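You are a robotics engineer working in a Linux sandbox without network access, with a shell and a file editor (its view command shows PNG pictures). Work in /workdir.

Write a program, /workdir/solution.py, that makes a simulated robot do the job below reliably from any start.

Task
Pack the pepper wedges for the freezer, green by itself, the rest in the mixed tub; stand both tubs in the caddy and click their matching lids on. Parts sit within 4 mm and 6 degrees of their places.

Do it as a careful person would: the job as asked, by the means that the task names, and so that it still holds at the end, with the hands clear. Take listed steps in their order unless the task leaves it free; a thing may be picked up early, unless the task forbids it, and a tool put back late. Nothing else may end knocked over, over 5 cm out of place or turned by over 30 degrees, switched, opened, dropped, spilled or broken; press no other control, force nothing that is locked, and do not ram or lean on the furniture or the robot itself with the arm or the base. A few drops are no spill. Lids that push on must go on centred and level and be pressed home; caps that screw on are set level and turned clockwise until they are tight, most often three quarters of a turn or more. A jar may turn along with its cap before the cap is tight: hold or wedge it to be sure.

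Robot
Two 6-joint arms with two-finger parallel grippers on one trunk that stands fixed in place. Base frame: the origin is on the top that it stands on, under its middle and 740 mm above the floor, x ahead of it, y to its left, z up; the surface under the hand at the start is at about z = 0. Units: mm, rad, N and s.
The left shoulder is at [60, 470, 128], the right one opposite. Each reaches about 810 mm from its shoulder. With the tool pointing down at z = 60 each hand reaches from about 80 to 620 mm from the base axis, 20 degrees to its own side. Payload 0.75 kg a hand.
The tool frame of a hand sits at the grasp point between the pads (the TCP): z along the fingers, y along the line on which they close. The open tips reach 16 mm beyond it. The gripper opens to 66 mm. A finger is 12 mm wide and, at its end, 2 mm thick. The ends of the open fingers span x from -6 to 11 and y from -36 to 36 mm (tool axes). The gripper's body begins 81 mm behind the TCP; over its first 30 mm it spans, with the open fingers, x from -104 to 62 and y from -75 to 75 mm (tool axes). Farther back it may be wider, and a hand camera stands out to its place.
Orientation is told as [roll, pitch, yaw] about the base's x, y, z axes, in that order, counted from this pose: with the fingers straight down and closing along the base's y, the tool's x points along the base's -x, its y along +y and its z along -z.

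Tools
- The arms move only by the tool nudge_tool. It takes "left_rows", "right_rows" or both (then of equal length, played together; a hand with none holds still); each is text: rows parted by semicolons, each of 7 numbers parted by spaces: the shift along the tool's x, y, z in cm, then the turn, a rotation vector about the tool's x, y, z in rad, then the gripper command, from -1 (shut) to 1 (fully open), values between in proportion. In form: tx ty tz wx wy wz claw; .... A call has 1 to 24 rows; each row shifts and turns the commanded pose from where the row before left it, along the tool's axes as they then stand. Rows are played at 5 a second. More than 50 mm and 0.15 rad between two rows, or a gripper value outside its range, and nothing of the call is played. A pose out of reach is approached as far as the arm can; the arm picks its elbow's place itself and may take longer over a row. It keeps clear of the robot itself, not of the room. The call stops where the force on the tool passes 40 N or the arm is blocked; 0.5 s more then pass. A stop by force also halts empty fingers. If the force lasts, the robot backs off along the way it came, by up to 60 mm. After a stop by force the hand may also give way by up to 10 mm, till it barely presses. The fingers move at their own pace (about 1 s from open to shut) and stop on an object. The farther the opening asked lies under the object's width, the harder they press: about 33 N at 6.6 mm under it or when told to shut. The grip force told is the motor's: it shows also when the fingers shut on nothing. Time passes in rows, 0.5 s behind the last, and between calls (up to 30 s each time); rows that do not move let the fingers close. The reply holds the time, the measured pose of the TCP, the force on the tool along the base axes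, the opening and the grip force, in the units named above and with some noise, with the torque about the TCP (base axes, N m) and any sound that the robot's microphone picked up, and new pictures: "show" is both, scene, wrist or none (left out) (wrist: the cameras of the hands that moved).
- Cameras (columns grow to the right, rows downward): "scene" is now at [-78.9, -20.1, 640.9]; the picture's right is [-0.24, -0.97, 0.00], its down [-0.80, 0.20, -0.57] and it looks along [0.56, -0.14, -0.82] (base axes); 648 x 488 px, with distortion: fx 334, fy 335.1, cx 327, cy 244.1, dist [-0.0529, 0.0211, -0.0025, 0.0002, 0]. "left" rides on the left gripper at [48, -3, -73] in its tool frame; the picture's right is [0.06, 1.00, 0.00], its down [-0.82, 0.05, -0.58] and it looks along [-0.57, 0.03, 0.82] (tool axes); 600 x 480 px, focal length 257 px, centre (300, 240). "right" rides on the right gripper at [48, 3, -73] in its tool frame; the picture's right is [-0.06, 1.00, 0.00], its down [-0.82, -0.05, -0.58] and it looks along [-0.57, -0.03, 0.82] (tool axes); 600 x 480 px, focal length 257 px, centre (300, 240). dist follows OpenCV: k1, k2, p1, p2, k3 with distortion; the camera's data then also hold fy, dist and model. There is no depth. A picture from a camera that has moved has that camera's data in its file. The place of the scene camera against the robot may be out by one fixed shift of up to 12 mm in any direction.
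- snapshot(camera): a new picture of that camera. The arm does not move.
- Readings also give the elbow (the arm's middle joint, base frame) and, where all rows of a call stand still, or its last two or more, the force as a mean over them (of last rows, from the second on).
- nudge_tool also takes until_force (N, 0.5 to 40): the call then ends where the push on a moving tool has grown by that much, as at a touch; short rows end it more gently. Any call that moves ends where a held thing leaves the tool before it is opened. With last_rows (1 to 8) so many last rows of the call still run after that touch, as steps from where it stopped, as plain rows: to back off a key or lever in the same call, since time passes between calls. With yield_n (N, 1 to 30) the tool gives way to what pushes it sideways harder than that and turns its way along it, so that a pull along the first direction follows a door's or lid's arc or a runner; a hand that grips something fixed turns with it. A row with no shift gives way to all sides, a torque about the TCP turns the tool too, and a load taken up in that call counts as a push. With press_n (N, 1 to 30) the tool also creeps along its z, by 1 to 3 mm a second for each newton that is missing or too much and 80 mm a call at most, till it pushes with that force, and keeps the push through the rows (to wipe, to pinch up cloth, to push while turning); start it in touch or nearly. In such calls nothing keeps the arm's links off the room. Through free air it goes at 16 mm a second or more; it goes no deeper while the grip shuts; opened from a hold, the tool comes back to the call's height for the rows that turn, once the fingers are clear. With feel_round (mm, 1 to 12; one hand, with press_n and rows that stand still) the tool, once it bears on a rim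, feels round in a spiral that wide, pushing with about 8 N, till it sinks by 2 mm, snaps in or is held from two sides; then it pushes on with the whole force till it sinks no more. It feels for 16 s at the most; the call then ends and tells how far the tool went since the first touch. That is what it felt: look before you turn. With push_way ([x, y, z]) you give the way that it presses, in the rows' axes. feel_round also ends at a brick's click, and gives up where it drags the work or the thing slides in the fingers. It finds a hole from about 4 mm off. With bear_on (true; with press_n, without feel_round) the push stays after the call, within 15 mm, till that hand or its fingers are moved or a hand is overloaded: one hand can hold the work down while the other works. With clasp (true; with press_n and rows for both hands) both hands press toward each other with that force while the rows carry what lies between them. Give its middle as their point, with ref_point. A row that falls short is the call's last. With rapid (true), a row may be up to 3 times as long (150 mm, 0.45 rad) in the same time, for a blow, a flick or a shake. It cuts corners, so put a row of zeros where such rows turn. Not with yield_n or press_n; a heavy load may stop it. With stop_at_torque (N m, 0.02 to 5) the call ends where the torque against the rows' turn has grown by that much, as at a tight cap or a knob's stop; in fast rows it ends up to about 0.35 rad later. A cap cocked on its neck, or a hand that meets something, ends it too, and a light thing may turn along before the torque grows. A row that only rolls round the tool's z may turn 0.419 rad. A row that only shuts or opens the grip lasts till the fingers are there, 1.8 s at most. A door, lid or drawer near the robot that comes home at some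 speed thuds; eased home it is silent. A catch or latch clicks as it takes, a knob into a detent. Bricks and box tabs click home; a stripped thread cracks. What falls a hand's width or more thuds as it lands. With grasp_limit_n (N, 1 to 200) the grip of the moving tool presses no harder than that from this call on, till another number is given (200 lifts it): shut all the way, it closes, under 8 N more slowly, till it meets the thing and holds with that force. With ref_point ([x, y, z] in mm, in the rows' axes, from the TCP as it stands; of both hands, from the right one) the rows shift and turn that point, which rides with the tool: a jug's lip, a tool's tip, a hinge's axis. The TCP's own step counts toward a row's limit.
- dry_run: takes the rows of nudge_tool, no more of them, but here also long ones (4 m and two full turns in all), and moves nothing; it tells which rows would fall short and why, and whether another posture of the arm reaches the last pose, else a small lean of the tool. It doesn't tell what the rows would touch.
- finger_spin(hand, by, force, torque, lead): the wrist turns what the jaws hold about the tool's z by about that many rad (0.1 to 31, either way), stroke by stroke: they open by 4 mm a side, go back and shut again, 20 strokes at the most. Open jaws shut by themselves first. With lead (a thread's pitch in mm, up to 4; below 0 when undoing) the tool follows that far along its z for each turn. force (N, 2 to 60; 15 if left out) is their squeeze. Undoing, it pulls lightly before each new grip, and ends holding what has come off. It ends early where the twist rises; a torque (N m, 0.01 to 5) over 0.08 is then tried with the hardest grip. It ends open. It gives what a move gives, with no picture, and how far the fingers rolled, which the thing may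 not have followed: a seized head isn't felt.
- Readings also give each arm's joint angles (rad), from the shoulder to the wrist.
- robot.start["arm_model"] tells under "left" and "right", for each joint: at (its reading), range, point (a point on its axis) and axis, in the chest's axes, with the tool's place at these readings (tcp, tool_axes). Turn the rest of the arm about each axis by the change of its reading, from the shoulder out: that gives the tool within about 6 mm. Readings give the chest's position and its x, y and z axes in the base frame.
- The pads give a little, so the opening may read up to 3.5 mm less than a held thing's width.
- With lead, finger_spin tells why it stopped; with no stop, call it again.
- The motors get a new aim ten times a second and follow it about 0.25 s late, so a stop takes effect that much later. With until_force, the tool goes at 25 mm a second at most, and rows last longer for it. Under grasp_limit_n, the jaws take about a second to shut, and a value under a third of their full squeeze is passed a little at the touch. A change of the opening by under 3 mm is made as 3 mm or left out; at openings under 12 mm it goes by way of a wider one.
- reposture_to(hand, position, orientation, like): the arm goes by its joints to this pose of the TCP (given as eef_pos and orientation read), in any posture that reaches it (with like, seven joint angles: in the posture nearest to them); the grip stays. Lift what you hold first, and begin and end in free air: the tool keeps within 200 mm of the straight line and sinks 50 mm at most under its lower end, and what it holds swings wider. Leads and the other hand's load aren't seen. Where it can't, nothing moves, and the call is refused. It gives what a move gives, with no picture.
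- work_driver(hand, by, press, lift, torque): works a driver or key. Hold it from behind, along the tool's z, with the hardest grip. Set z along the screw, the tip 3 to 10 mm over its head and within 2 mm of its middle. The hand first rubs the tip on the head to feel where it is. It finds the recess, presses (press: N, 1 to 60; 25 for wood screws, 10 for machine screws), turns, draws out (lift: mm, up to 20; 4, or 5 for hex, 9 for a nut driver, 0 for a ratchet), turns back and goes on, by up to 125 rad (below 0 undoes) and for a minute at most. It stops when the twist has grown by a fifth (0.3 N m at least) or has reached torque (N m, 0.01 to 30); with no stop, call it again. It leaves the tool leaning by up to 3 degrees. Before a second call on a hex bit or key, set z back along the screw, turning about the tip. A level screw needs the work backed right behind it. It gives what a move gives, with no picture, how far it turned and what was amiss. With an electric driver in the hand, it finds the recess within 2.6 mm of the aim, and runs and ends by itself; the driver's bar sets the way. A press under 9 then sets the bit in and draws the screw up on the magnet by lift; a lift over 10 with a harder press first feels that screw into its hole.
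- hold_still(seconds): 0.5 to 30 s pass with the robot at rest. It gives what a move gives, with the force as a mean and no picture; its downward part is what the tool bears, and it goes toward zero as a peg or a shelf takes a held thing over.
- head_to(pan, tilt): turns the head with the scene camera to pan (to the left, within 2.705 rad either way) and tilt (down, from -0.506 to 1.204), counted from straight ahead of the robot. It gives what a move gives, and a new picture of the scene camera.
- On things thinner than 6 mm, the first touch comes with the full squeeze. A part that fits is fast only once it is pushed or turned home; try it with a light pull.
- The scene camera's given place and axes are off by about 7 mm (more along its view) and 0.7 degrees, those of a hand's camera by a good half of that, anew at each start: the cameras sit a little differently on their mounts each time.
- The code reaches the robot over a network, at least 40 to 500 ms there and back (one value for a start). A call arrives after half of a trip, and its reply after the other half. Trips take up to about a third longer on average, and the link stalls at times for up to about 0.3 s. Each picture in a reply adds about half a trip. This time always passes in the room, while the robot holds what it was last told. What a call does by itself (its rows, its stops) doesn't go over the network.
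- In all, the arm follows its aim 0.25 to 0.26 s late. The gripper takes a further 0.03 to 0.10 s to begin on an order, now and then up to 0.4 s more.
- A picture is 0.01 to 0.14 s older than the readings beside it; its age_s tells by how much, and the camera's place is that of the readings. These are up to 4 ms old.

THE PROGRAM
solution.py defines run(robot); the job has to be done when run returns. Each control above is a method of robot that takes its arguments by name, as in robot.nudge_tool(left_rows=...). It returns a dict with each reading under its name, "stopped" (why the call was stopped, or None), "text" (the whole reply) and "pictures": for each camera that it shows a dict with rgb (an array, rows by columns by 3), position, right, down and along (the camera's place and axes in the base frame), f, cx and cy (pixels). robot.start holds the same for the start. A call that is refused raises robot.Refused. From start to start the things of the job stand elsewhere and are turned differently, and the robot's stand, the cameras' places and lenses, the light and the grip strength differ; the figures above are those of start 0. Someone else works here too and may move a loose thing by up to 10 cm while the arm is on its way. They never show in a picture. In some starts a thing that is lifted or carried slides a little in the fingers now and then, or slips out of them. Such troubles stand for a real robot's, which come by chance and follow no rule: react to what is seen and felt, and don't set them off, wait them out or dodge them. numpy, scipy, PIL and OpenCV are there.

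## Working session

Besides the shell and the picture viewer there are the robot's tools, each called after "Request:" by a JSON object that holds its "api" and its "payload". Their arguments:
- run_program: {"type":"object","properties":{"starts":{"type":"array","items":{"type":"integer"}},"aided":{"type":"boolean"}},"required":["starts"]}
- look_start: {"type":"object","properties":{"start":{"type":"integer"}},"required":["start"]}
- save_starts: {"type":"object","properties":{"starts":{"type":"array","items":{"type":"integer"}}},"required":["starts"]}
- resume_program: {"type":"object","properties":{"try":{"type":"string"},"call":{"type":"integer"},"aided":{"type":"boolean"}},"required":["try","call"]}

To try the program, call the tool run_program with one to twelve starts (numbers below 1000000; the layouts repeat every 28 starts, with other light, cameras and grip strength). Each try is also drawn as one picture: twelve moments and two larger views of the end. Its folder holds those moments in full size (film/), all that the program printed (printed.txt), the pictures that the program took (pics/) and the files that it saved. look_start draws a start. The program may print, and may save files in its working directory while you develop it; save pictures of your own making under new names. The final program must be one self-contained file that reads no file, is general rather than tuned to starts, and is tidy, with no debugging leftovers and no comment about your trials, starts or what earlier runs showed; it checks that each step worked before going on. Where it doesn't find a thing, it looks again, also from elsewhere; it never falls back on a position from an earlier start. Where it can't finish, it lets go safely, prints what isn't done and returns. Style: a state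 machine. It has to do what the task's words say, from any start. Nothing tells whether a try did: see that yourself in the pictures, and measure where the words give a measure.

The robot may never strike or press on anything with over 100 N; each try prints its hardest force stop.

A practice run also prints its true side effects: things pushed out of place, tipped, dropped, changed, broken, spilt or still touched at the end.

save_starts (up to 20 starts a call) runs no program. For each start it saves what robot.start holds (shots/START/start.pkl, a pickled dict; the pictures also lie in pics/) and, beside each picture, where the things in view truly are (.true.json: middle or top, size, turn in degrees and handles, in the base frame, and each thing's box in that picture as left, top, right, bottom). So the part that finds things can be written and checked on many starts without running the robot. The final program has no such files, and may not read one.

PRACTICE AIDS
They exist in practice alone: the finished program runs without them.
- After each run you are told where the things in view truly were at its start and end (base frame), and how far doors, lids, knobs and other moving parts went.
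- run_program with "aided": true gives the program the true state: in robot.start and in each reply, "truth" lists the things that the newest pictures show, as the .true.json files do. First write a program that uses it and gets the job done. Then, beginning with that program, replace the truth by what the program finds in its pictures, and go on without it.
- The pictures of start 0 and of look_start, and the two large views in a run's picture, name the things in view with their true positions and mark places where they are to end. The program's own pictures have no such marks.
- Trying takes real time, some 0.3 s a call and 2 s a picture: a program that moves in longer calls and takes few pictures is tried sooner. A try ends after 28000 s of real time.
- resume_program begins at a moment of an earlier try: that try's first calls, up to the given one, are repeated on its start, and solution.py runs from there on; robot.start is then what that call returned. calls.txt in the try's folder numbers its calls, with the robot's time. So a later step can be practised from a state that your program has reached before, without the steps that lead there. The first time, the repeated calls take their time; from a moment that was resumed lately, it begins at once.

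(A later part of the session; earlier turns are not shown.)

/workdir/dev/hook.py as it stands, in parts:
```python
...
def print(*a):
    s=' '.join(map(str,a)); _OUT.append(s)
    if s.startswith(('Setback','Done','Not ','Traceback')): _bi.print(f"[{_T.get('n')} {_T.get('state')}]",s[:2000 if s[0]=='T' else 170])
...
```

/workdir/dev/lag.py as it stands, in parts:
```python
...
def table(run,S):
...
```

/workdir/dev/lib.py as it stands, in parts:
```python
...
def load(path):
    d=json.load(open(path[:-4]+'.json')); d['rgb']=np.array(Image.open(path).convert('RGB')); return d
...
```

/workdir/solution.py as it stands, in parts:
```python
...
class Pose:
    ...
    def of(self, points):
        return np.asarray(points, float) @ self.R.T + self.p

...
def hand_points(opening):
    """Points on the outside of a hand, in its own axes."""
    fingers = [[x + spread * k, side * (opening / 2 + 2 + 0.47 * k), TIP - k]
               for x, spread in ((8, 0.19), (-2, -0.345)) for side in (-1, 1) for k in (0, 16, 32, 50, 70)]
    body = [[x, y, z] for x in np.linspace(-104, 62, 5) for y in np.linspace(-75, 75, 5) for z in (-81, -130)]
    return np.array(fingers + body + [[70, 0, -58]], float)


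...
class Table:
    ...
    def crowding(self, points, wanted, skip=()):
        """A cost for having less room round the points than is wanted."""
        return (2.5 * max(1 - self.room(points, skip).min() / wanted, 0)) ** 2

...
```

```bash
cd /workdir && python3 - <<'E'
import pickle
for s in (4009,):
  L=pickle.load(open(f'runs/042_start{s}/log.pkl','rb'))
  for e in L[:6]:
    r=e['reply']
    print('  ',e['n'],r.get('t'),e['name'],r.get('left_joint angles'),r.get('left_eef_pos'),r.get('left_force'),r.get('stopped'))
E
cat src/00_head.py src/10_view.py
```

```text
   1 2.4 reposture_to [1.126, 0.972, 0.0, 0.017, 0.003, 2.215, 1.124] [282.7, 0.8, 213.5] [-9.3, 17.0, -17.4] None
   2 5.0 nudge_tool [1.127, 0.962, 0.0, 0.023, 0.003, 2.215, 1.124] [282.3, 1.7, 217.8] [-5.1, 13.6, -10.2] stopped in row 7 (left hand): the arm was blocked; the commanded pose is now the measured one
   3 7.7 reposture_to [1.127, 0.159, 0.0, 1.431, 0.002, 1.573, 1.122] [232.1, 106.6, 209.6] [2.5, -3.3, -0.8] None
   4 10.7 nudge_tool [-0.094, -0.447, 0.0, 1.897, -0.002, 1.702, -0.096] [278.9, 491.3, 260.8] [-8.2, -1.8, -9.1] None
   5 12.8 nudge_tool [-0.096, -0.445, 0.0, 1.895, -0.002, 1.702, -0.096] [279.3, 491.5, 261.2] [-6.6, -1.9, -8.2] None
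   6 14.1 head_to [-0.096, -0.445, 0.0, 1.894, -0.002, 1.702, -0.096] [279.4, 491.5, 261.4] [-6.5, -1.4, -7.4] None
"""Packs pepper wedges into two tubs by colour, stands the tubs in their caddy and clicks the lids on."""
import copy
import itertools

import cv2
import numpy as np
from numpy.linalg import norm
from scipy.optimize import least_squares
from scipy.spatial.transform import Rotation

# ----------------------------------------------------------------------------- geometry

UP = np.array([0.0, 0.0, 1.0])


def vec(*parts):
    return np.hstack(parts).astype(float)


def unit(v):
    return v / np.maximum(norm(v, axis=-1, keepdims=True), 1e-9)


def turn(rotvec):
    return cv2.Rodrigues(np.asarray(rotvec, float))[0]


def turn_of(matrix):
    return Rotation.from_matrix(matrix).as_rotvec()


def about_z(angle):
    return turn([0, 0, angle])


def heading(angle):
    return np.array([np.cos(angle), np.sin(angle), 0.0])


def bearing(v):
    return np.arctan2(v[1], v[0])


def wrap(angle, period=2 * np.pi):
    return (angle + period / 2) % period - period / 2


def apart(a, b):
    """Level distance between places."""
    return norm(np.asarray(a)[..., :2] - np.asarray(b)[..., :2], axis=-1)


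def swing(a, b):
    """The shortest rotation that takes direction a to direction b."""
    axis = np.cross(unit(a), unit(b))
    return turn(unit(axis) * np.arctan2(norm(axis), unit(a) @ unit(b)))


class Pose:
    """A place p and axes R (as columns)."""

    def __init__(self, p, R=None):
        self.p = np.array(p, float)
        self.R = np.eye(3) if R is None else np.array(R, float)

    def __mul__(self, other):
        return Pose(self.p + self.R @ other.p, self.R @ other.R)

    def inv(self):
        return Pose(-self.R.T @ self.p, self.R.T)

    def of(self, points):
        return np.asarray(points, float) @ self.R.T + self.p

    def shifted(self, by):
        return Pose(self.p + by, self.R)

    def spun(self, angle):
        """Turned about its own z."""
        return Pose(self.p, self.R @ about_z(angle))

    def upright(self, height):
        """Set upright about the point at this height on its z."""
        return Pose(self.of(height * UP) - height * UP, about_z(self.yaw))

    @property
    def yaw(self):
        return bearing(self.R[:, 0])

    @property
    def lean(self):
        return np.arccos(np.clip(abs(self.R[2, 2]), 0, 1))


def standing(xy, z=0.0, yaw=0.0):
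    return Pose([xy[0], xy[1], z], about_z(yaw))


# ----------------------------------------------------------------------------- pictures

LIGHT, WARM, TINT = 0, 1, 2
WOOD_WARMTH = 0.65
WOOD_SAMPLES = np.array([[x, y, 0.0] for x in range(100, 450, 12) for y in range(-600, 350, 12)])


class View:
    """A picture with its camera. Its channels are the logarithms of brightness, of warmth (wood
    against white things) and of tint (red against green), so that shadows do not change a colour.
    The light's and the camera's colour cast are taken out, going by the wooden top."""

    def __init__(self, picture, camera=None, wood=None):
        axes = np.array([picture["right"], picture["down"], picture["along"]], float).T
        self.camera = camera or Pose(picture["position"], turn(turn_of(axes)))
        self.focal = vec(picture["f"], picture.get("fy", picture["f"]))
        self.centre = vec(picture["cx"], picture["cy"]) - 0.5
        self.dist = np.array(picture.get("dist", np.zeros(5)), float)
        self.rgb = cv2.GaussianBlur(np.asarray(picture["rgb"], np.float32), (0, 0), 0.7)
        r, g, b = np.moveaxis(np.log(self.rgb + 6), -1, 0)
        self.channels = np.dstack([(r + g + b) / 3, r - b, r - 1.7 * g + 0.7 * b])
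        self.clear = np.ones(self.rgb.shape[:2], np.float32)
        self.read = self.tool = None                # of a hand's camera: the hand's pose as read, and corrected
        self.slack = 20, 20, 4, 0.01, 0.01, 0.1     # how far a thing that stands level may seem out of place
        self.wood = self.wood_colour(wood)
        self.channels[..., 1:] -= self.wood - [WOOD_WARMTH, 0]

    def wood_colour(self, known):
        """The warmth and tint of the bare top: near those known for this camera, or else of its warmest large part."""
        pixels = self.project(WOOD_SAMPLES)
        top = self.sample(self.channels, pixels)[self.shows(pixels)]
        top = top[(top[:, LIGHT] > 4) & (np.abs(top[:, TINT]) < 0.2), 1:]
        if known is None:
            known = vec(np.percentile(top[:, 0], 80) if len(top) > 100 else WOOD_WARMTH, 0)
        wood = top[np.abs(top[:, 0] - known[0]) < 0.24]
        return np.median(wood, 0) if len(wood) > 40 else known

    def project(self, points):
        c = (np.asarray(points, float) - self.camera.p) @ self.camera.R
        x, y = np.moveaxis(np.clip(c[..., :2] / np.maximum(c[..., 2:], 1.0), -2.2, 2.2), -1, 0)
        k1, k2, p1, p2, k3 = self.dist
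        r2 = np.minimum(x * x + y * y, 2.5)
        gain = 1 + r2 * (k1 + r2 * (k2 + r2 * k3))
        u = x * gain + 2 * p1 * x * y + p2 * (r2 + 2 * x * x)
        v = y * gain + 2 * p2 * x * y + p1 * (r2 + 2 * y * y)
        return np.stack([u, v], -1) * self.focal + self.centre

    def rays(self, pixels):
        flat = (np.asarray(pixels, float).reshape(-1, 1, 2) - self.centre) / self.focal
        xy = cv2.undistortPoints(flat, np.eye(3), self.dist)[:, 0]
        return (np.c_[xy, np.ones(len(xy))] @ self.camera.R.T).reshape(np.shape(pixels)[:-1] + (3,))

    def onto(self, pixels, z):
        """Where the pixels' rays meet the level plane at height z."""
        rays = self.rays(pixels)
        return self.camera.p + rays * (z - self.camera.p[2]) / np.minimum(rays[..., 2:], -1e-3)

    @staticmethod
    def sample(image, pixels):
        grid = np.asarray(pixels, np.float32).reshape(-1, np.shape(pixels)[-2], 2)
        got = cv2.remap(image, grid, None, cv2.INTER_LINEAR, borderMode=cv2.BORDER_REPLICATE)
        return got.reshape(np.shape(pixels)[:-1] + image.shape[2:])

    def cover(self, points, margin=0):
        """A mask of the pixels within the outline of the points."""
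        mask = np.zeros(self.clear.shape, np.uint8)
        hull = cv2.convexHull(np.round(self.project(points) * 4).astype(np.int32))
        cv2.fillConvexPoly(mask, hull, 1, shift=2)
        return cv2.dilate(mask, np.ones((2 * margin + 1,) * 2, np.uint8)) > 0

    def hide(self, points, margin=0):
        self.clear[self.cover(points, margin)] = 0

    def shows(self, pixels):
        """Which pixels lie in the picture and are not hidden."""
        size = np.array(self.clear.shape[::-1])
        inside = ((pixels > 1) & (pixels < size - 2)).all(-1)
        return inside & (self.sample(self.clear, pixels) > 0.99)


# ----------------------------------------------------------------------------- fitting outlines

def marks(at, along, out, channel, contrast, stripe=False):
    """Rows that tell where a thing shows an edge: its point, direction and outward side, and by
    about how much a channel rises outward. A stripe stands out from at - out to at + out."""
    rows = np.zeros((len(at), 12))
    rows[:, :3], rows[:, 3:6], rows[:, 6:9] = at, along, out
    rows[:, 9:] = channel, contrast, stripe
    return rows


def circle(count):
    angle = (np.arange(count) + 0.5) * 2 * np.pi / count
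    radial = np.c_[np.cos(angle), np.sin(angle), np.zeros(count)]
    return radial, np.cross(UP, radial)


def responses(view, pose, rows, reach):
    """How well each mark matches the picture at each half-pixel shift across it."""
    at, out = pose.of(rows[:, :3]), rows[:, 6:9] @ pose.R.T
    pixels = view.project(at)
    along = unit(view.project(at + 0.5 * rows[:, 3:6] @ pose.R.T) - pixels)
    across = np.c_[along[:, 1], -along[:, 0]]
    width = ((view.project(at + out) - pixels) * across).sum(1)
    across *= np.where(width < 0, -1, 1)[:, None]
    shifts = np.arange(-reach, reach + 0.01, 0.5)
    index = np.arange(len(rows)), slice(None), rows[:, 9].astype(int)

    def level(offset):
        line = pixels[:, None] + (shifts + offset[:, None])[..., None] * across[:, None]
        return sum(view.sample(view.channels, line + k * along[:, None])[index] for k in (-1.5, 0, 1.5)) / 3

    stripe = rows[:, 11] > 0
    edge = np.where(stripe, np.maximum(np.abs(width), 1.0), 0)
    rise = level(edge + 1.1) - level(edge - 1.1)
    if stripe.any():
        fall = level(-edge - 1.1) - level(-edge + 1.1)
        both = -(rise + fall) / 2 / rows[:, 10:11]
        weaker = np.minimum(-rise / rows[:, 10:11], -fall / rows[:, 10:11])
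        match = np.where(stripe[:, None], (both + weaker) / 2, rise / rows[:, 10:11])
    else:
        match = rise / rows[:, 10:11]
    room = (edge + 3)[:, None] * across
    shown = view.shows(pixels - room) & view.shows(pixels + room)
    return pixels, across, shifts, match, shown


def find_edges(view, pose, rows, reach):
    """The picture's nearest good edge for each mark: its pixel, its normal and a weight."""
    pixels, across, shifts, match, shown = responses(view, pose, rows, reach)
    peak = np.zeros_like(match, bool)
    peak[:, 1:-1] = (match[:, 1:-1] >= match[:, :-2]) & (match[:, 1:-1] > match[:, 2:])
    merit = np.where(peak, np.tanh(0.7 * match) * (1 - 0.4 * (shifts / reach) ** 2), -1)
    best = np.clip(merit.argmax(1), 1, len(shifts) - 2)
    i = np.arange(len(rows))
    a, b, c = match[i, best - 1], match[i, best], match[i, best + 1]
    shift = shifts[best] + 0.5 * np.clip((c - a) / np.maximum(4 * b - 2 * a - 2 * c, 1e-6), -0.5, 0.5)
    weight = np.where(shown & peak[i, best] & (b > 0.3), np.minimum(b, 1), 0)
    return pixels + shift[:, None] * across, across, weight, shown


class Fit:
    """A thing's pose as found in a picture, the share of its marks in view, the share of those that
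    matched, and the standard errors of its place and of its turn."""

    def __init__(self, pose, shown, matched, errors):
        self.pose, self.shown, self.matched, self.errors = pose, shown, matched, errors

    @property
    def merit(self):
        return self.matched * np.sqrt(self.shown)


def fit_outline(view, shape, guess, slack, reaches=(8, 6, 4, 3, 2, 2)):
    """Moves a shape from the guess till its marks lie on the picture's edges. slack holds how far the
    guess may be out along x, y, z (mm) and about them (rad). shape(eye) gives the marks seen from eye."""
    state, slack = np.zeros(6), np.maximum(np.array(slack, float), 1e-5)

    def posed(s):
        return Pose(guess.p + s[:3], turn(s[3:]) @ guess.R)

    steps = np.diag([0.1, 0.1, 0.1, 1e-3, 1e-3, 1e-3])
    for reach in reaches:
        rows = shape(posed(state).inv().of(view.camera.p))
        if reach > 5 and (rows[:, 9] != LIGHT).sum() > len(rows) / 6:
            rows = rows[rows[:, 9] != LIGHT]        # from afar, shading misleads
        edges, across, weight, shown = find_edges(view, posed(state), rows, reach)

        def misses(s):
            return ((view.project(posed(s).of(rows[:, :3])) - edges) * across).sum(1)

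        miss = misses(state)
        slope = np.array([(misses(state + step) - miss) / step.max() for step in steps]).T
        change = np.zeros(6)
        for scale in (0.5, 0.35, 0.25, 0.25):
            trust = weight / (1 + ((miss + slope @ change) / (scale * reach)) ** 2) ** 2
            normal = slope.T @ (slope * trust[:, None]) + np.diag(slack ** -2.0)
            change = -np.linalg.solve(normal, slope.T @ (trust * miss) + state / slack ** 2)
        state = state + change
    matched = (weight * (np.abs(miss + slope @ change) < 1.0)).sum() / max(shown.sum(), 1)
    return Fit(posed(state), shown.mean(), matched, np.sqrt(np.diag(np.linalg.inv(normal))))
```

```bash
cd /workdir && cat src/30_things.py src/40_wedges.py
```

```text
# ----------------------------------------------------------------------------- searching pictures

GREEN, MIXED = COLOURS = "green", "mixed"
TABLE = np.array([[10.0, -660.0], [700.0, 440.0]])      # the part of the top that is searched


def vividness(channels):
    """How far a colour is from those of wood and of white things."""
    return np.hypot(np.maximum(channels[..., WARM] - 0.85, 0), channels[..., TINT])


def gaudiness(channels):
    """Like vividness, but keener where the red is bright, as glare washes yellow and orange out."""
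    glare = np.clip((channels @ [1, 0.47, 0.2] - 4.9) / 0.46, 0, 1)
    return np.maximum(vividness(channels), glare * (2 * np.abs(channels[..., TINT]) + channels[..., WARM] - WOOD_WARMTH))


def greenness(channels):
    return -channels[..., TINT] - 0.7 * channels[..., WARM]


def widened(mask):
    return cv2.dilate(mask.astype(np.uint8), np.ones((3, 3))) > 0


def without_vivid(view):
    """The view with lids and wedges hidden, whose strong edges would mislead."""
    view = copy.copy(view)
    view.clear = np.where(widened(vividness(view.channels) > 0.45), 0, view.clear)
    return view


class Plan:
    """A picture laid out on a level plane, to be searched with patterns."""

    def __init__(self, view, z, bounds=TABLE, step=3.0):
        self.step = step
        x, y = np.meshgrid(*[np.arange(low, high, step) for low, high in np.transpose(bounds)], indexing="ij")
        self.points = np.dstack([x, y, np.full_like(x, z)])
        pixels = view.project(self.points)
        self.channels = view.sample(view.channels, pixels)
        ahead = (self.points - view.camera.p) @ view.camera.R[:, 2] > 20
        self.known = view.shows(pixels) & ahead & (view.sample(view.rgb, pixels).max(-1) > 24)

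    def best_places(self, feature, pattern, radius, yaws=(0,), count=3):
        """The poses at which a pattern, given as weights over x and y, answers most to a feature."""
        offsets = np.arange(-(radius // self.step), radius // self.step + 1) * self.step
        x, y = np.meshgrid(offsets, offsets, indexing="ij")
        feature = np.where(self.known, feature, 0).astype(np.float32)
        answers = []
        for yaw in yaws:
            weights = pattern(x * np.cos(yaw) + y * np.sin(yaw), y * np.cos(yaw) - x * np.sin(yaw)).astype(np.float32)
            answers.append(cv2.filter2D(feature, -1, weights / np.abs(weights).sum(), borderType=cv2.BORDER_CONSTANT))
        score, which, places = np.max(answers, 0), np.argmax(answers, 0), []
        for _ in range(count):
            cell = np.unravel_index(score.argmax(), score.shape)
            if score[cell] > 0:
                places.append(standing(self.points[cell], 0, yaws[which[cell]]))
            score[apart(self.points, self.points[cell]) < 0.6 * radius] = 0
        return places

    @property
    def whiteness(self):
        warmth = self.channels[..., WARM]
        return np.where((warmth > -0.15) & (vividness(self.channels) < 0.5), np.clip((0.45 - warmth) / 0.2, -1, 1), -0.5)


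def best_fit(view, shape, guesses, least, slack, confirms=lambda view, pose: True):
    """The best of the fits that begin at the guesses, if it is good enough."""
    reaches = (5, 4, 3, 2, 2) if view.tool is None else (14, 10, 8, 6, 4, 3, 2, 2)
    fits = [(fit_outline(view, shape, guess, slack, reaches), guess) for guess in guesses]
    fits = [fit for fit, guess in fits if fit.merit > least and norm(fit.pose.R[:, 2] - guess.R[:, 2]) < 0.15 + 2 * slack[4]]
    return max((fit for fit in fits if confirms(view, fit.pose)), key=lambda fit: fit.merit, default=None)


# ----------------------------------------------------------------------------- board, caddy, tubs, lids, leaflets

WELL_OFFSET, WELL_FLOOR, RING_INSIDE, RING_OUTSIDE, RING_HEIGHT = 57.0, 4.0, 47.3, 50.7, 22.0
TUB_FOOT, TUB_RIM, TUB_HEIGHT, BAND_HEIGHT = 42.5, 49.0, 54.0, 42.5
LID_RADIUS, LID_SKIRT, LID_HEIGHT, HANDLE_LENGTH, HANDLE_WIDTH = 53.0, 10.0, 26.0, 44.0, 13.0
LID_SEAT = 48.0         # from a tub's bottom to that of its lid, clicked on
LEAFLET_WIDTH, LEAFLET_HEIGHT, LEAFLET_SLOPE = 420.0, 265.0, 0.51
FARTHEST_SHIFT = 220.0  # how far from its last place a thing is looked for
ANY_TILT = 20, 20, 20, 0.3, 0.3, 0.1


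class Thing:
    """A thing that is found by its outline. Each kind has shape(eye) for its marks, guesses(view, z) for
    where it might be, and the least merit of a true fit. Its drums (x, radius, top, hollow) enclose what
    stands up from it, and middle is the height at which its outline pins it down best."""
    name, least, drums, middle = "", 0.5, (), 0.0

    def __init__(self):
        self.pose, self.z = None, 0.0       # where it was last seen, and the height at which it stands
        self.base, self.riders = None, []   # what it has been put in or on, and what has been put on it
        self.askew = False                  # whether it may lie at any height and tilt, as after a fall

    def exposed(self, view):
        return view

    def confirms(self, view, pose):
        return True

    def refit(self, view, least, slack):
        """Its fit within a finger's width of where it was last seen."""
        guesses = [self.pose.shifted(shift) for shift in np.vstack([0 * UP, 6 * circle(6)[0], 13 * circle(12)[0]])]
        return best_fit(self.exposed(view), self.shape, guesses, least, slack)

    def find(self, view):
        """Its fit wherever it may have got to."""
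        view, heights = self.exposed(view), (0, RING_HEIGHT, TUB_HEIGHT) if self.askew else [self.z]
        guesses = [guess.shifted(z * UP) for z in heights for guess in self.guesses(view, z)]
        if self.pose:
            guesses = [self.pose] + [guess for guess in guesses if apart(guess.p, self.pose.p) < FARTHEST_SHIFT]
        return best_fit(view, self.shape, guesses, self.least, ANY_TILT if self.askew else view.slack, self.confirms)

    def note(self, view, fit):
        """Takes its place from a fit, trusting its known height more than the fit's."""
        place = view.onto(view.project(fit.pose.of(self.middle * UP)), self.z + self.middle)
        self.move_to(fit.pose if self.askew else standing(place, self.z, fit.pose.yaw))

    def move_to(self, pose):
        """Its riders go along. Each kind looks the same after half a turn, so the nearer way round is taken."""
        if self.pose:
            pose = pose.spun(np.pi * (pose.R[:, 0] @ self.pose.R[:, 0] < 0))
            for rider in self.riders:
                rider.move_to(standing((pose * self.pose.inv()).of(rider.pose.p), rider.pose.p[2], rider.pose.yaw))
        self.pose = pose

    def put(self, pose, base=None):
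        """Notes that it now stands at a pose, on its base if it has got there."""
        if self.base:
            self.base.riders.remove(self)
        if base:
            base.riders.append(self)
        self.pose, self.z, self.base, self.askew = pose, pose.p[2], base, False

    def lose(self, pose):
        """Notes that it is only known to be somewhere near a pose."""
        self.put(standing(pose.p))
        self.askew = True

    @property
    def hull(self):
        """Points round it, in its own axes."""
        return np.vstack([circle(16)[0] * radius + [x, 0, z] for x, radius, top, _ in self.drums for z in (0, top)])


class Slab(Thing):
    """A white plate with rounded corners."""
    size, corner, height = (0.0, 0.0), 0.0, 0.0

    def __init__(self):
        super().__init__()
        points, normals = [], []
        bends = np.array([heading(angle) for angle in np.linspace(0, np.pi / 2, int(self.corner / 3))[1:-1]])
        for quarter in range(4):
            (a, b), spin = np.roll(self.size, quarter) / 2 - self.corner, about_z(quarter * np.pi / 2).T
            side = [[a + self.corner, y, 0] for y in np.linspace(-b, b, int(b / 2.2))]
            points += [side @ spin, (vec(a, b, 0) + self.corner * bends) @ spin]
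            normals += [np.tile(spin[0], (len(side), 1)), bends @ spin]
        self.points, self.normals = np.vstack(points), np.vstack(normals)

    def shape(self, eye):
        averted = ((eye - self.points) * self.normals).sum(1) < 0
        return marks(self.points + self.height * averted[:, None] * UP, np.cross(UP, self.normals), self.normals, WARM, 0.2)

    def guesses(self, view, z):
        def pattern(x, y):
            out = np.maximum(np.abs(x) - self.size[0] / 2, np.abs(y) - self.size[1] / 2)
            return np.where(out < 0, np.where(out > -15, 1, 0.15), -1.0 * (out < 15))

        plan = Plan(view, z + 6, step=5)
        return plan.best_places(plan.whiteness, pattern, 160, np.arange(0, np.pi, 0.1), 4)

    def exposed(self, view):
        """The view less what lies on the slab."""
        view = without_vivid(view)
        for rider in self.riders:
            view.hide(rider.pose.of(rider.hull))
        return view

    def holds(self, points, margin=0.0):
        return (np.abs(self.pose.inv().of(points)[..., :2]) < np.divide(self.size, 2) + margin).all(-1)


class Board(Slab):
    name, size, corner, height = "board", (240.0, 160.0), 12.0, 10.0


class Caddy(Slab):
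    name, size, corner, height, least = "caddy", (226.0, 112.0), 29.0, WELL_FLOOR, 0.3
    drums = [(x, RING_OUTSIDE + 1, RING_HEIGHT, RING_INSIDE) for x in (-WELL_OFFSET, WELL_OFFSET)]

    def shape(self, eye):
        plate, (radial, tangent) = super().shape(eye), circle(48)
        past_rings = eye + (plate[:, :3] - eye) * (1 - RING_HEIGHT / eye[2])
        rows = [plate[apart(np.abs(past_rings), [WELL_OFFSET, 0]) > RING_OUTSIDE + 3]]
        for side in (-1, 1):
            top = vec(side * WELL_OFFSET, 0, RING_HEIGHT)
            far = (unit(eye - top - RING_INSIDE * radial) * radial).sum(1) < -0.3
            rows += [marks(top + RING_OUTSIDE * radial, tangent, radial, LIGHT, -0.12),
                     marks(top + RING_INSIDE * radial, tangent, radial, LIGHT, 0.12),
                     marks(top + RING_INSIDE * radial + (WELL_FLOOR - RING_HEIGHT) * UP, tangent, radial, LIGHT, -0.1)[far]]
        return np.vstack(rows)

    @property
    def wells(self):
        return self.pose.of([[x, 0, WELL_FLOOR] for x in (-WELL_OFFSET, WELL_OFFSET)])

    def well(self, colour):
        """The floor of the well for a tub: the one that is still free, or else the left one for the green tub."""
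        if self.riders:
            return max(self.wells, key=lambda well: apart(well, self.riders[0].pose.p))
        return (max if colour == GREEN else min)(self.wells, key=lambda well: well[1] + 0.2 * well[0])


def tub_radius(z):
    return TUB_FOOT + (TUB_RIM - TUB_FOOT) * z / TUB_HEIGHT


class Tub(Thing):
    """A clear tub. Off the bare wood it shows only by its coloured band."""
    least, drums, middle = 0.33, [(0, TUB_RIM + 1, TUB_HEIGHT, 0)], BAND_HEIGHT

    def __init__(self, colour):
        super().__init__()
        self.name, self.colour, self.tint = f"{colour} tub", colour, -0.05 if colour == GREEN else 0.07

    def exposed(self, view):
        return without_vivid(view)

    def shape(self, eye):
        radial, tangent = circle(72)
        rise = radial * (TUB_RIM - TUB_FOOT) / TUB_HEIGHT + UP
        middle = radial * tub_radius(BAND_HEIGHT) + BAND_HEIGHT * UP
        facing = (unit(eye - middle) * unit(np.cross(tangent, rise))).sum(1)
        if norm(eye - BAND_HEIGHT * UP) < 110:      # from so near, the band has two edges
            return np.vstack([marks(middle + side * rise, tangent, side * rise, TINT, -self.tint)[np.abs(facing) > 0.1]
                              for side in (-3.5, 3.5)])
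        band = marks(middle, tangent, 3.5 * rise, TINT, self.tint, True)
        return band if self.z or self.askew else np.vstack([
            band[np.abs(facing) > 0.06],
            marks(radial * TUB_RIM + TUB_HEIGHT * UP, tangent, radial, WARM, 0.06)[facing < -0.1],
            marks(radial * TUB_FOOT, tangent, radial, WARM, 0.06)[facing > 0.1],
            marks(radial * 40 + 2 * UP, tangent, radial, WARM, 0.06)[facing < -0.15]])

    def confirms(self, view, pose):
        """Whether the band has this tub's colour. Rim and foot are the same on both tubs."""
        rows = self.shape(pose.inv().of(view.camera.p))
        *_, match, shown = responses(view, pose, rows[rows[:, 9] == TINT], 0)
        return np.tanh(match[shown]).sum() > 0.12 * shown.sum()

    def guesses(self, view, z):
        def pattern(x, y):
            off = (np.hypot(x, y) - tub_radius(BAND_HEIGHT)) / 4
            return (1 - off ** 2) * np.exp(-off ** 2 / 2)

        plan = Plan(view, z + BAND_HEIGHT)
        plan.known &= ~widened(vividness(plan.channels) > 0.7)
        tint = plan.channels[..., TINT] - np.median(plan.channels[..., TINT][plan.known])
        return plan.best_places(np.clip(tint * np.sign(self.tint), -0.15, 0.15), pattern, 63, count=4)

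    def contents(self, view):
        """The places, on a 3 mm grid, where its floor is covered with pepper."""
        plan = Plan(view, self.pose.p[2] + 10, self.pose.p[:2] + [[-40], [40]])
        return plan.points[plan.known & (vividness(plan.channels) > 0.6) & (apart(plan.points, self.pose.p) < TUB_FOOT - 2)]


class Lid(Thing):
    drums, middle = [(0, LID_RADIUS + 1, LID_SKIRT, 0), (0, HANDLE_LENGTH / 2, LID_HEIGHT, 0)], LID_SKIRT / 2

    def __init__(self, colour):
        super().__init__()
        self.name, self.colour = f"{colour} tub's lid", colour
        self.moved = False      # whether it has been put down in a better place
        self.clicked = False    # whether it has been heard to click on

    def shape(self, eye):
        radial, tangent = circle(72)
        averted = ((eye - radial * LID_RADIUS) * radial).sum(1) < 0
        channel, contrast = (TINT, 0.3) if self.colour == GREEN else (WARM, -0.3)
        return marks(radial * LID_RADIUS + LID_SKIRT * averted[:, None] * UP, tangent, radial, channel, contrast)

    def coloured(self, channels):
        return (gaudiness(channels) > 0.4) & ((greenness(channels) > 0.1) == (self.colour == GREEN))

    def guesses(self, view, z):
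        def pattern(x, y):
            return np.where(np.hypot(x, y) < LID_RADIUS, 1, -1.0 * (np.hypot(x, y) < LID_RADIUS + 15))

        plan = Plan(view, z + LID_SKIRT * 0.7)
        return plan.best_places(self.coloured(plan.channels), pattern, 70, count=2)

    def fills_place(self, view):
        """Whether its colour shows all over where its top should be."""
        pixels = view.project(self.pose.of(38 * circle(24)[0] + LID_SKIRT * UP))
        return (self.coloured(view.sample(view.channels, pixels)) | ~view.shows(pixels)).mean() > 0.7

    def align(self, view):
        """Turns its pose till x runs along the handle, going by the shading along the handle's edges."""
        along = np.linspace(-0.42, 0.42, 12)[:, None] * [HANDLE_LENGTH, 0, 0]
        poses, scores = [self.pose.spun(yaw) for yaw in np.radians(np.arange(0, 180, 3))], []
        for pose in poses:
            near = np.sign(pose.inv().of(view.camera.p)[1])
            rows = np.vstack([marks(along + [0, side * HANDLE_WIDTH / 2, z], [1, 0, 0], [0, side, 0], LIGHT, 0.1)
                              for side, z in ((-1, LID_HEIGHT), (1, LID_HEIGHT), (near, LID_SKIRT))])
            match = np.tanh(responses(view, pose, rows, 3)[3] / 2).reshape(3, len(along), -1)
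            scores.append(np.abs(match.mean(1)).max(1).sum())
        self.pose = poses[np.argmax(np.convolve(np.tile(scores, 3), [1, 2, 3, 2, 1], "same")[len(poses):-len(poses)])]


LEAFLET_RISE = vec(LEAFLET_SLOPE, 0, 1)
LEAFLET_FACE = np.array([LEAFLET_RISE * z * LEAFLET_HEIGHT + [0, y * LEAFLET_WIDTH, 0]
                         for z in np.linspace(0.04, 1, 10) for y in np.linspace(-0.5, 0.5, 15)])


def leaflet_shape(eye):
    """A leaflet's origin is the middle of its foot, and it leans back along its x."""
    across = np.linspace(-0.48, 0.48, 40)[:, None] * [0, LEAFLET_WIDTH, 0]
    rows = [marks(across, [0, 1, 0], [-1, 0, 0], WARM, 0.15),
            marks(across[::2] + LEAFLET_HEIGHT * LEAFLET_RISE, [0, 1, 0], LEAFLET_RISE, LIGHT, -0.15)]
    for side in (-1, 1):
        edge = np.linspace(100, 255, 14)[:, None] * LEAFLET_RISE + [0, side * LEAFLET_WIDTH / 2, 0]
        rows.append(marks(edge, LEAFLET_RISE, [0, side, 0], LIGHT, -0.15))
    return np.vstack(rows)


def find_leaflets(view):
    def pattern(x, y):
        beside = np.abs(y) - LEAFLET_WIDTH / 2
        return np.where((x > 0) & (beside < 0), 1.0 * (x < 25), -1.0 * ((np.abs(x) < 25) & (beside < 25)))

    plan, found = Plan(view, 0, [[330, -700], [720, 900]], 5), []
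    for guess in plan.best_places(plan.whiteness, pattern, 240, np.arange(-0.6, 0.61, 0.05), 5):
        fit = best_fit(view, leaflet_shape, [guess * Pose([0, y, 0]) for y in range(-60, 61, 20)], 0.45, view.slack)
        if fit and all(apart(fit.pose.p, other.p) > 300 for other in found):
            found.append(fit.pose)
    return found


# ----------------------------------------------------------------------------- wedges

def wedge_skin():
    """Points on a wedge's skin. Its x runs from foot to foot, its y along it, and its z to its crown."""
    arc, sections = np.linspace(-1.45, 1.45, 11), [-12.3, 0, 8, 12.3]
    return np.vstack([np.c_[np.interp(y, sections, [15.4, 16.5, 15.6, 11.6]) * np.sin(arc), np.full_like(arc, y),
                            np.interp(y, sections, [13.0, 14.3, 14.5, 14.0]) * np.cos(arc) - 7.5]
                      for y in (-12.3, -6, 0, 4, 8, 12.3)])


def wedge_postures():
    """Ways to lie, each with a cost for how unusual it is: on its feet, on end, on its back, or leaning."""
    ways = [(0, 0, 0.0), (90, 0, 0.05), (-90, 0, 0.05), (180, 0, 0.3)]
    ways += [(tip, 0, 0.2) for tip in (-75, -60, -45, -30, -15, 15, 30, 45, 60, 75)]
    ways += [(0, roll, 0.15) for roll in (-20, -10, 10, 20)]
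    ways += [(tip, roll, 0.3) for tip in (-50, -20, 20, 50) for roll in (-20, 20)]
    yaws = [about_z(yaw) for yaw in np.radians(np.arange(0, 360, 5))]
    axes = [yaw @ Rotation.from_euler("xy", [tip, roll], degrees=True).as_matrix() for tip, roll, _ in ways for yaw in yaws]
    return np.array(axes), np.repeat([cost for _, _, cost in ways], len(yaws))


WEDGE_SKIN = wedge_skin()
POSTURE_AXES, POSTURE_COSTS = wedge_postures()


class Wedge:
    """A patch of pepper in a picture: its pixels, its colour and about where it lies."""

    def __init__(self, view, pixels, z):
        self.pixels, self.p = pixels, view.onto(pixels.mean(0), z)
        channels = view.channels[pixels[:, 1], pixels[:, 0]]
        self.colour = GREEN if np.percentile(greenness(channels), 80) > -0.08 else MIXED
        self.gaudiness = np.percentile(gaudiness(channels), 80)
        self.sight = Pose(view.camera.p, swing(UP, self.p - view.camera.p))
        self.distance = norm(self.p - view.camera.p)
        rays = view.rays(cv2.convexHull(pixels)[:, 0]) @ self.sight.R
        self.outline = (self.distance * rays[:, :2] / rays[:, 2:]).astype(np.float32)
        self.across = 2 * cv2.minEnclosingCircle(self.outline)[1]
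        self.area = cv2.contourArea(self.outline)
        self.whole = view.shows(pixels[:, None] + [[-2, -2], [-2, 2], [2, -2], [2, 2]]).mean() > 0.995
        self.pose, self.misfit, self.evidence = None, np.inf, []

    @property
    def likely(self):
        """Whether it is large and gaudy enough. Small, dull warm spots are found on other food too."""
        return self.area > 100 and self.gaudiness > 0.55 and (self.colour == GREEN or self.area * self.gaudiness > 220)

    def fit(self, floor, evidence=()):
        """Finds the pose, resting at the floor's height, whose outline is most like the patch's.
        The evidence holds each posture's misfit in earlier pictures."""
        directions = circle(32)[0][:, :2]
        seen = (self.outline @ directions.T).max(0) + self.distance / 150 * (0.35 if self.colour == GREEN else -0.45)
        corners = WEDGE_SKIN @ POSTURE_AXES.transpose(0, 2, 1) @ self.sight.R
        drawn = ((corners[..., :2] / (1 + corners[..., 2:] / self.distance)) @ directions.T).max(1)
        shifts = (seen - drawn) @ directions / (len(directions) / 2)
        rest = seen - drawn - shifts @ directions.T
        growth = np.clip((rest * drawn).sum(1) / (drawn * drawn).sum(1), -0.15, 0.15)
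        misfit = np.sqrt(np.mean((rest - growth[:, None] * drawn) ** 2, 1))
        self.evidence = [*evidence, misfit + 20 * growth ** 2]
        best = np.argmin(np.mean(self.evidence, 0) + POSTURE_COSTS)
        axes, ray = POSTURE_AXES[best], self.sight.R @ vec(shifts[best], self.distance)
        height = floor - (WEDGE_SKIN @ axes[2]).min() + 1
        self.p = self.sight.p + ray * (height - self.sight.p[2]) / ray[2]
        self.pose, self.misfit = Pose(self.p, axes), misfit[best]


def find_wedges(view, z=12.0):
    """The patches of a wedge's size and colour. Patches of several wedges that touch are split."""
    vivid = (gaudiness(view.channels) > 0.33 + 5 / (view.rgb.max(-1) + 1)) & (view.clear > 0)
    vivid = cv2.morphologyEx(cv2.medianBlur(vivid.astype(np.uint8), 3), cv2.MORPH_CLOSE, np.ones((3, 3)))
    _, labels, boxes, _ = cv2.connectedComponentsWithStats(vivid)
    found, areas = [], boxes[1:, cv2.CC_STAT_AREA]
    for label in np.flatnonzero((areas >= 12) & (areas < 30000)) + 1:
        pixels = np.argwhere(labels == label)[:, ::-1].astype(np.int32)
        parts = [Wedge(view, pixels, z)]
        if parts[0].across > 92:
            continue
        channels = view.channels[pixels[:, 1], pixels[:, 0]]
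        green, strong = greenness(channels) > -0.08, vividness(channels) > 0.9
        if parts[0].across > 53 and parts[0].area > 700 or min((green & strong).mean(), (~green & strong).mean()) > 0.12:
            features = np.c_[pixels, green * np.ptp(pixels, axis=0).max() / 2].astype(np.float32)
            groups = 2 if parts[0].area < 2000 else 3
            which = cv2.kmeans(features, groups, None, (cv2.TERM_CRITERIA_MAX_ITER, 20, 0), 3, cv2.KMEANS_PP_CENTERS)[1][:, 0]
            parts = [Wedge(view, pixels[which == k], z) for k in range(groups)]
        found += [part for part in parts if part.likely and (TABLE[0] < part.p[:2]).all() and (part.p[:2] < TABLE[1]).all()]
    return found
```

```bash
cd /workdir && cat src/50_table.py src/60_grasps.py
```

```text
# ----------------------------------------------------------------------------- the table

TRUNK_RADIUS = 65.0
ARM_FOOT = (105.0, 30.0), (72.0, 200.0)     # radius and height of its plate and of its column
LOWEST_TRAVEL = 75


def hand_points(opening):
    """Points on the outside of a hand, in its own axes."""
    fingers = [[x + spread * k, side * (opening / 2 + 2 + 0.47 * k), TIP - k]
               for x, spread in ((8, 0.19), (-2, -0.345)) for side in (-1, 1) for k in (0, 16, 32, 50, 70)]
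    body = [[x, y, z] for x in np.linspace(-104, 62, 5) for y in np.linspace(-75, 75, 5) for z in (-81, -130)]
    return np.array(fingers + body + [[70, 0, -58]], float)


def cheapest(options):
    """The option with the least cost, which each holds in its first place."""
    return min(options, key=lambda option: option[0])


def drum_gap(points, centre, radius, top, hollow=0.0):
    distance = apart(points, centre)
    side, above = np.maximum(distance - radius, hollow - distance), points[..., 2] - top
    return np.hypot(np.maximum(side, 0), np.maximum(above, 0)) + np.minimum(np.maximum(side, above), 0)


def leaflet_gap(points):
    x, y, z = np.moveaxis(points, -1, 0)
    return np.max([(LEAFLET_SLOPE * z - x) / norm(LEAFLET_RISE), np.abs(y) - LEAFLET_WIDTH / 2, z - LEAFLET_HEIGHT, x - 200], 0)


class Table:
    """Where the things on the top were last seen."""

    def __init__(self, shoulders):
        self.posts = [(vec(0, 0), TRUNK_RADIUS, 700.0)] + [(p, radius, top) for p in shoulders for radius, top in ARM_FOOT]
        self.board, self.caddy = Board(), Caddy()
        self.tubs, self.lids = ({colour: kind(colour) for colour in COLOURS} for kind in (Tub, Lid))
        self.vessels = [*self.tubs.values(), *self.lids.values()]
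        self.things = [self.board, self.caddy] + self.vessels
        self.leaflets, self.wedges = [], []

    def hide_leaflets(self, view):
        for leaflet in self.leaflets:
            face = leaflet.of(LEAFLET_FACE)
            ahead = face[unit(face - view.camera.p) @ view.camera.R[:, 2] > 0.42]
            if len(ahead) > 2:
                view.hide(ahead, 1)

    def loose_wedges(self, view):
        """The wedges in a picture that lie outside the tubs."""
        vessels = [thing for thing in self.vessels if thing.pose]
        if view.tool is None:
            for thing in vessels:
                view.hide(thing.pose.of(thing.hull), 5 if isinstance(thing, Lid) else 1)
        return [wedge for wedge in find_wedges(view) if all(apart(wedge.p, thing.pose.p) > 45 for thing in vessels)
                and all(leaflet_gap(leaflet.inv().of(wedge.p)) > -10 for leaflet in self.leaflets)]

    def lies_on_top(self, view, wedge):
        """Whether a patch has wood, the board or the caddy round it, as a printed picture has not."""
        ring = wedge.p * [1, 1, 0] + 36 * circle(24)[0]
        channels = view.sample(view.channels, view.project(ring))
        return ((channels[:, WARM] > 0.37) & (vividness(channels) < 0.3) | (self.floor(ring) > 0)).mean() > 0.3

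    def floor(self, points, margin=0.0):
        """The height of the board, the caddy's plate or the top under the points."""
        height = np.zeros(np.shape(points)[:-1])
        for slab in (self.caddy, self.board):
            if slab.pose:
                height = np.where(slab.holds(points, margin), slab.height, height)
        return height

    def room(self, points, skip=()):
        """How far each point is from the nearest thing that stands up from the top."""
        drums = self.posts + [(wedge.p, 16, wedge.p[2] + 10) for wedge in self.wedges if wedge not in skip]
        drums += [(thing.pose.of([x, 0, 0]), radius, thing.pose.p[2] + top, hollow)
                  for thing in self.things if thing.pose and thing not in skip for x, radius, top, hollow in thing.drums]
        return np.min([drum_gap(points, *drum) for drum in drums] + [leaflet_gap(L.inv().of(points)) - 8 for L in self.leaflets], 0)

    def crowding(self, points, wanted, skip=()):
        """A cost for having less room round the points than is wanted."""
        return (2.5 * max(1 - self.room(points, skip).min() / wanted, 0)) ** 2

    def free_spots(self, radius, skip=()):
        """Places with a flat floor and nothing standing within the radius."""
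        grid = np.array([[x, y, 0.0] for x in range(120, 480, 10) for y in range(-480, 220, 10)])
        grid[:, 2] = self.floor(grid)
        flat = self.floor(grid, 20 + 0.4 * radius) == self.floor(grid, -20 - 0.4 * radius)
        return grid[flat & (grid[:, 2] != WELL_FLOOR) & (self.room(grid * [1, 1, 0], skip) > radius)]

    def hazards(self, wedge):
        """What a wedge had better not be carried over: centre, radius and cost."""
        return ([(tub.pose.p, TUB_RIM + 25, 400) for tub in self.tubs.values() if tub.colour != wedge.colour]
                + [(lid.pose.p, LID_RADIUS + 15, 100) for lid in self.lids.values()]
                + [(well, RING_OUTSIDE, 25) for well in self.caddy.wells])

    def route(self, arm, goal, points, skip=(), hazards=()):
        """Poses that lead up, over and down to the goal, by a short way that leaves room round
        the points of the hand and its load and passes over few hazards."""
        begin, plans = arm.pose, []
        inward = -np.sign(arm.shoulder[1])
        stops = [arm.shoulder + r * heading(inward * angle) for r in (250, 340, 430) for angle in (0, 0.3, 0.6, 0.85, 1.1)]
        for height in range(LOWEST_TRAVEL, 200, 15):
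            first, last = (pose.shifted(max(height - pose.p[2], 0) * UP) for pose in (begin, goal))
            if apart(begin.p, goal.p) < 30 and height == LOWEST_TRAVEL:
                plans.append([begin, goal])
            plans.append([first, last])
            plans += [[first] + [Pose(vec(stop[:2], height), about_z(arm.outward(stop) - arm.outward(pose.p)) @ pose.R)
                                 for pose in (begin, goal)] + [last] for stop in stops]

        def length(plan):
            corners = np.array([pose.p for pose in [begin] + plan + [goal]])
            return norm(np.diff(corners, axis=0) * [1, 1, 2], axis=1).sum() + 20 * len(plan)

        wanted = min(18, *(self.room(pose.shifted(150 * UP - pose.p * UP).of(points), skip).min() - 3 for pose in (begin, goal)))

        def risk(plan):
            path = plan[:1] + [pose for a, b in zip(plan, plan[1:]) for pose in arm.line(a, b, 25)]
            room = self.room(np.array([pose.of(points) for pose in path]), skip).min(1)
            room -= 30 * np.array([arm.overtwisted(pose) for pose in path])
            passed = sum(cost for centre, radius, cost in hazards for pose in path if apart(pose.p, centre) < radius)
            return 150 * max(wanted - room.min(), 0) + passed

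        best, least = None, np.inf
        for plan in sorted(plans, key=length):
            if length(plan) < least:
                least, best = cheapest([(least, best), (length(plan) + risk(plan), plan)])
        return best + [goal] if best[-1].p[2] > goal.p[2] else best


# ----------------------------------------------------------------------------- choosing poses

# The wedge's axis to close along, the pads' place on its z, the tips' height over the floor, and a cost.
WEDGE_GRIPS = (1, 3.0, 4.5, 0.0), (0, -3.5, 2.5, 1.4), (2, 1.0, 3.5, 2.5)
PITCHES = 0.0, -0.14, 0.14, -0.28, 0.28, -0.42, 0.42
ROLLS = 0.0, -0.12, 0.12, -0.24, 0.24
TURNS = np.radians(np.arange(0, 360, 15))


def easiest(arm, options):
    """The pose of the cheapest option, the turn from where the hand is counted in."""
    return cheapest([(cost + arm.detour(pose), pose) for cost, pose in options])[1]


def viewpoint(arm, table, place, height, points, skip=(), aside=0.0):
    """A pose above a place, from which the hand's camera shows it, with the hand turned aside by about so much."""
    options = []
    for twist in np.arange(-2.7, 2.71, 0.3):
        for back in (0, 25, 50):
            p = vec(place[:2], height) + back * unit(vec(300, arm.shoulder[1] / 2, 0) - place * [1, 1, 0])
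            pose = arm.within_reach(Pose(p, hand_axes(arm.outward(place) + twist)))
            cost = arm.strain(pose) + table.crowding(pose.of(points), 30, skip) + back / 15
            options.append((cost + max(aside - abs(twist), 0), pose))
    return cheapest(options)[1]


def lean_needed(arm, place):
    return arm.within_reach(Pose(vec(place[:2], 45), hand_axes(arm.outward(place)))).lean


def tip_points(*widths):
    return np.array([[x, side * width / 2, TIP] for x in (-2, 8) for side in (-1, 1) for width in widths])


def over_floor(table, pose, points, height):
    """The pose, moved along the fingers till the lowest of its points is so high over its floor."""
    points = pose.of(points)
    return pose * Pose([0, 0, (table.floor(points, 4) + height - points[:, 2]).max() / pose.R[2, 2]])


def wedge_grasp(arm, table, wedge, failed, earlier_plans):
    """The best pose to take a wedge from, and the opening for it. It shuns ways of closing that have
    failed, and closing across the arch of a wedge that lies on its feet, whose flanks slope.
    With each new plan it holds more to the way that the hand already stands."""
    skin, options, steadiness = wedge.pose.of(WEDGE_SKIN), [], 1 + earlier_plans ** 2
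    for axis, offset, height, cost in WEDGE_GRIPS:
        way = wedge.pose.R[:, axis]
        if abs(way[2]) > 0.65:
            continue
        across, sloping = unit(way * [1, 1, 0]), (axis == 0) * max(wedge.pose.R[2, 2], 0) ** 2
        middle, extent = wedge.pose.of([0, 0, offset]), skin @ across
        middle += across * ((extent.min() + extent.max()) / 2 - middle @ across)
        width = np.ptp(extent)
        cost += 6 * way[2] ** 2 + 4 * sloping + 2 * sum(abs(across @ earlier) > 0.9 for earlier in failed)
        for flip, roll, pitch in itertools.product((-1, 1), ROLLS, PITCHES):
            pose = arm.within_reach(Pose(vec(middle[:2], 45), hand_axes(bearing(across) + flip * np.pi / 2, [roll, pitch, 0])))
            pose = pose.shifted(vec(middle[:2], wedge.p[2]) - pose.of([PAD, 0, TIP - 6]))
            posed = cost + 8 * pose.lean ** 2 + 12 * pose.R[2, 1] ** 2 + arm.strain(pose) + steadiness * arm.detour(pose)
            for spare in (18, 12, 6):
                tips = tip_points(*np.linspace(width, width + spare + 4, 5))
                grasp = over_floor(table, pose, tips, height)
                bite = skin[:, 2].min() + 14 - grasp.of(tip_points(width))[:, 2].reshape(2, 2).mean(0).max()
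                total = posed + ((18 - spare) / 8) ** 2 + (max(10 + sloping - bite, 0) / (3 - 2 * sloping)) ** 2
                if not options or total < cheapest(options)[0]:
                    total += table.crowding(grasp.of(hand_points(width + spare)), 9, [wedge]) + 2 * table.crowding(grasp.of(tips), 5, [wedge])
                    options.append((total, grasp, width + spare))
    return cheapest(options)[1:]


def release_in_tub(arm, table, tub, covered, opening):
    """A pose with the fingers in a tub, clear of its wall and beside the wedges already in it, or else above them."""
    options, points, yaw = [], hand_points(opening), yaw_and_lean(arm.pose.R)[0]
    for aside in (0, -0.5, 0.5, -1.0, 1.0):
        axes = arm.within_reach(Pose(tub.pose.p + 45 * UP, hand_axes(yaw + aside))).R
        for x in range(-24, 25, 4):
            for y in range(-12, 13, 6):
                tips = tub.pose.p + axes @ [x, y, 0] * [1, 1, 0]
                beneath = (apart(covered, tips) < 19).sum()
                pose = Pose(tips + (29 + min(beneath / 2, 13)) * UP - axes @ [PAD, 0, TIP], axes)
                inside = tub.pose.inv().of(pose.of(points))
                inside = inside[inside[:, 2] < TUB_HEIGHT + 6]
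                room = (tub_radius(inside[:, 2]) - apart(inside, vec(0, 0))).min()
                options.append((max(9 - room, 0) + beneath / 15 - min(abs(x), 20) / 10 + abs(aside) / 3, pose))
    options.sort(key=lambda option: option[0])
    return cheapest([(cost + arm.strain(pose) + table.crowding(pose.of(points), 16, [tub]), pose) for cost, pose in options[:60]])[1]


def tub_hold(flip, pitch):
    """The hand's pose in a tub's axes, with the wall between the pads."""
    taper = np.arctan2(TUB_RIM - TUB_FOOT, TUB_HEIGHT)
    axes = turn([0, taper, 0]) @ hand_axes(flip * np.pi / 2, [0, pitch, 0])
    return Pose(vec(tub_radius(45) - 1, 0, 45) - axes @ [PAD, 0, 6], axes)


def lid_hold(pitch):
    """The hand's pose in a lid's axes, with the handle between the pads."""
    axes = hand_axes(0, [0, pitch, 0])
    return Pose(vec(0, 0, LID_SKIRT + 8.5 + 5 * abs(pitch)) - axes @ [PAD, 0, TIP - 6], axes)


def turned_options(arm, table, thing, pose, hold, turns=TURNS):
    """(cost, pose) for the hand that holds a round thing at a pose, turned each way."""
    hands = [pose.spun(angle) * hold for angle in turns]
    return [(arm.strain(hand) + table.crowding(hand.of(hand_points(30)), 16, [thing]), hand) for hand in hands]


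def lid_grasps(arm, table, lid, pitch):
    """(cost, pose) for the hand that takes a lid, from either end of its handle."""
    return turned_options(arm, table, lid, lid.pose, lid_hold(pitch), (0, np.pi))


def lid_seats(arm, table, tub, pitch):
    """(cost, pose) for the hand that presses a lid on, the handle rather along the caddy than across it."""
    seat = standing(tub.pose.p, tub.pose.p[2] + LID_SEAT, table.caddy.pose.yaw)
    options = turned_options(arm, table, tub, seat, lid_hold(pitch), TURNS[::6])
    return [(cost + 6 * (quarter % 2), hand) for quarter, (cost, hand) in enumerate(options)]
```

```bash
cd /workdir && python3 - <<'E'
p='src/60_grasps.py'; s=open(p).read()
old="                    total += table.crowding(grasp.of(hand_points(width + spare)), 9, [wedge]) + 2 * table.crowding(grasp.of(tips), 5, [wedge])\n"
new=("                    total += table.crowding(grasp.of(hand_points(width + spare)), 9, [wedge])\n"
     "                    total += 2 * table.crowding(grasp.of(tips), 5, [wedge])\n")
assert old in s
open(p,'w').write(s.replace(old,new))
E
./build.sh && cp solution.py tmp/solution_v9.py && rm -rf tmp/src_v9 && cp -r src tmp/src_v9 && wc -l solution.py && grep -n "truth\|open(\|pickle\|_P(" solution.py; cat dev/verify.py
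```

```text
1892 solution.py
"""verify.py RUN -> tmp/verify.png: for each start the tubs just after being stood in the caddy, and the last survey"""
import sys,glob,os
from PIL import Image, ImageDraw
ds=sorted(glob.glob(f'/workdir/runs/{sys.argv[1]}_start*')); rows=[]
for d in ds:
    fs=sorted(glob.glob(d+'/pics/*.png'))
    ends=[i for i,f in enumerate(fs) if 'scene' in f and 'scene' not in fs[i-1] and i>3]
    row=[Image.open(fs[ends[k]-1]).convert('RGB').crop((120,20,480,320)) for k in (-4,-3)]
    row.append(Image.open(fs[ends[-1]]).convert('RGB').crop((40,100,600,400)))
    f=sorted(glob.glob(d+'/film/*.png'))[-1]; im=Image.open(f).convert('RGB'); w,h=im.size
    row.append(im.resize((w*300//h,300)))
    ImageDraw.Draw(row[0]).text((3,3),d.split('/')[-1],fill=(255,255,0)); rows.append(row)
W=Image.new('RGB',(sum(i.size[0] for i in rows[0]),300*len(rows)))
for r,row in enumerate(rows):
    x=0
    for i in row: W.paste(i,(x,300*r)); x+=i.size[0]
W.save('/workdir/tmp/verify.png')
```

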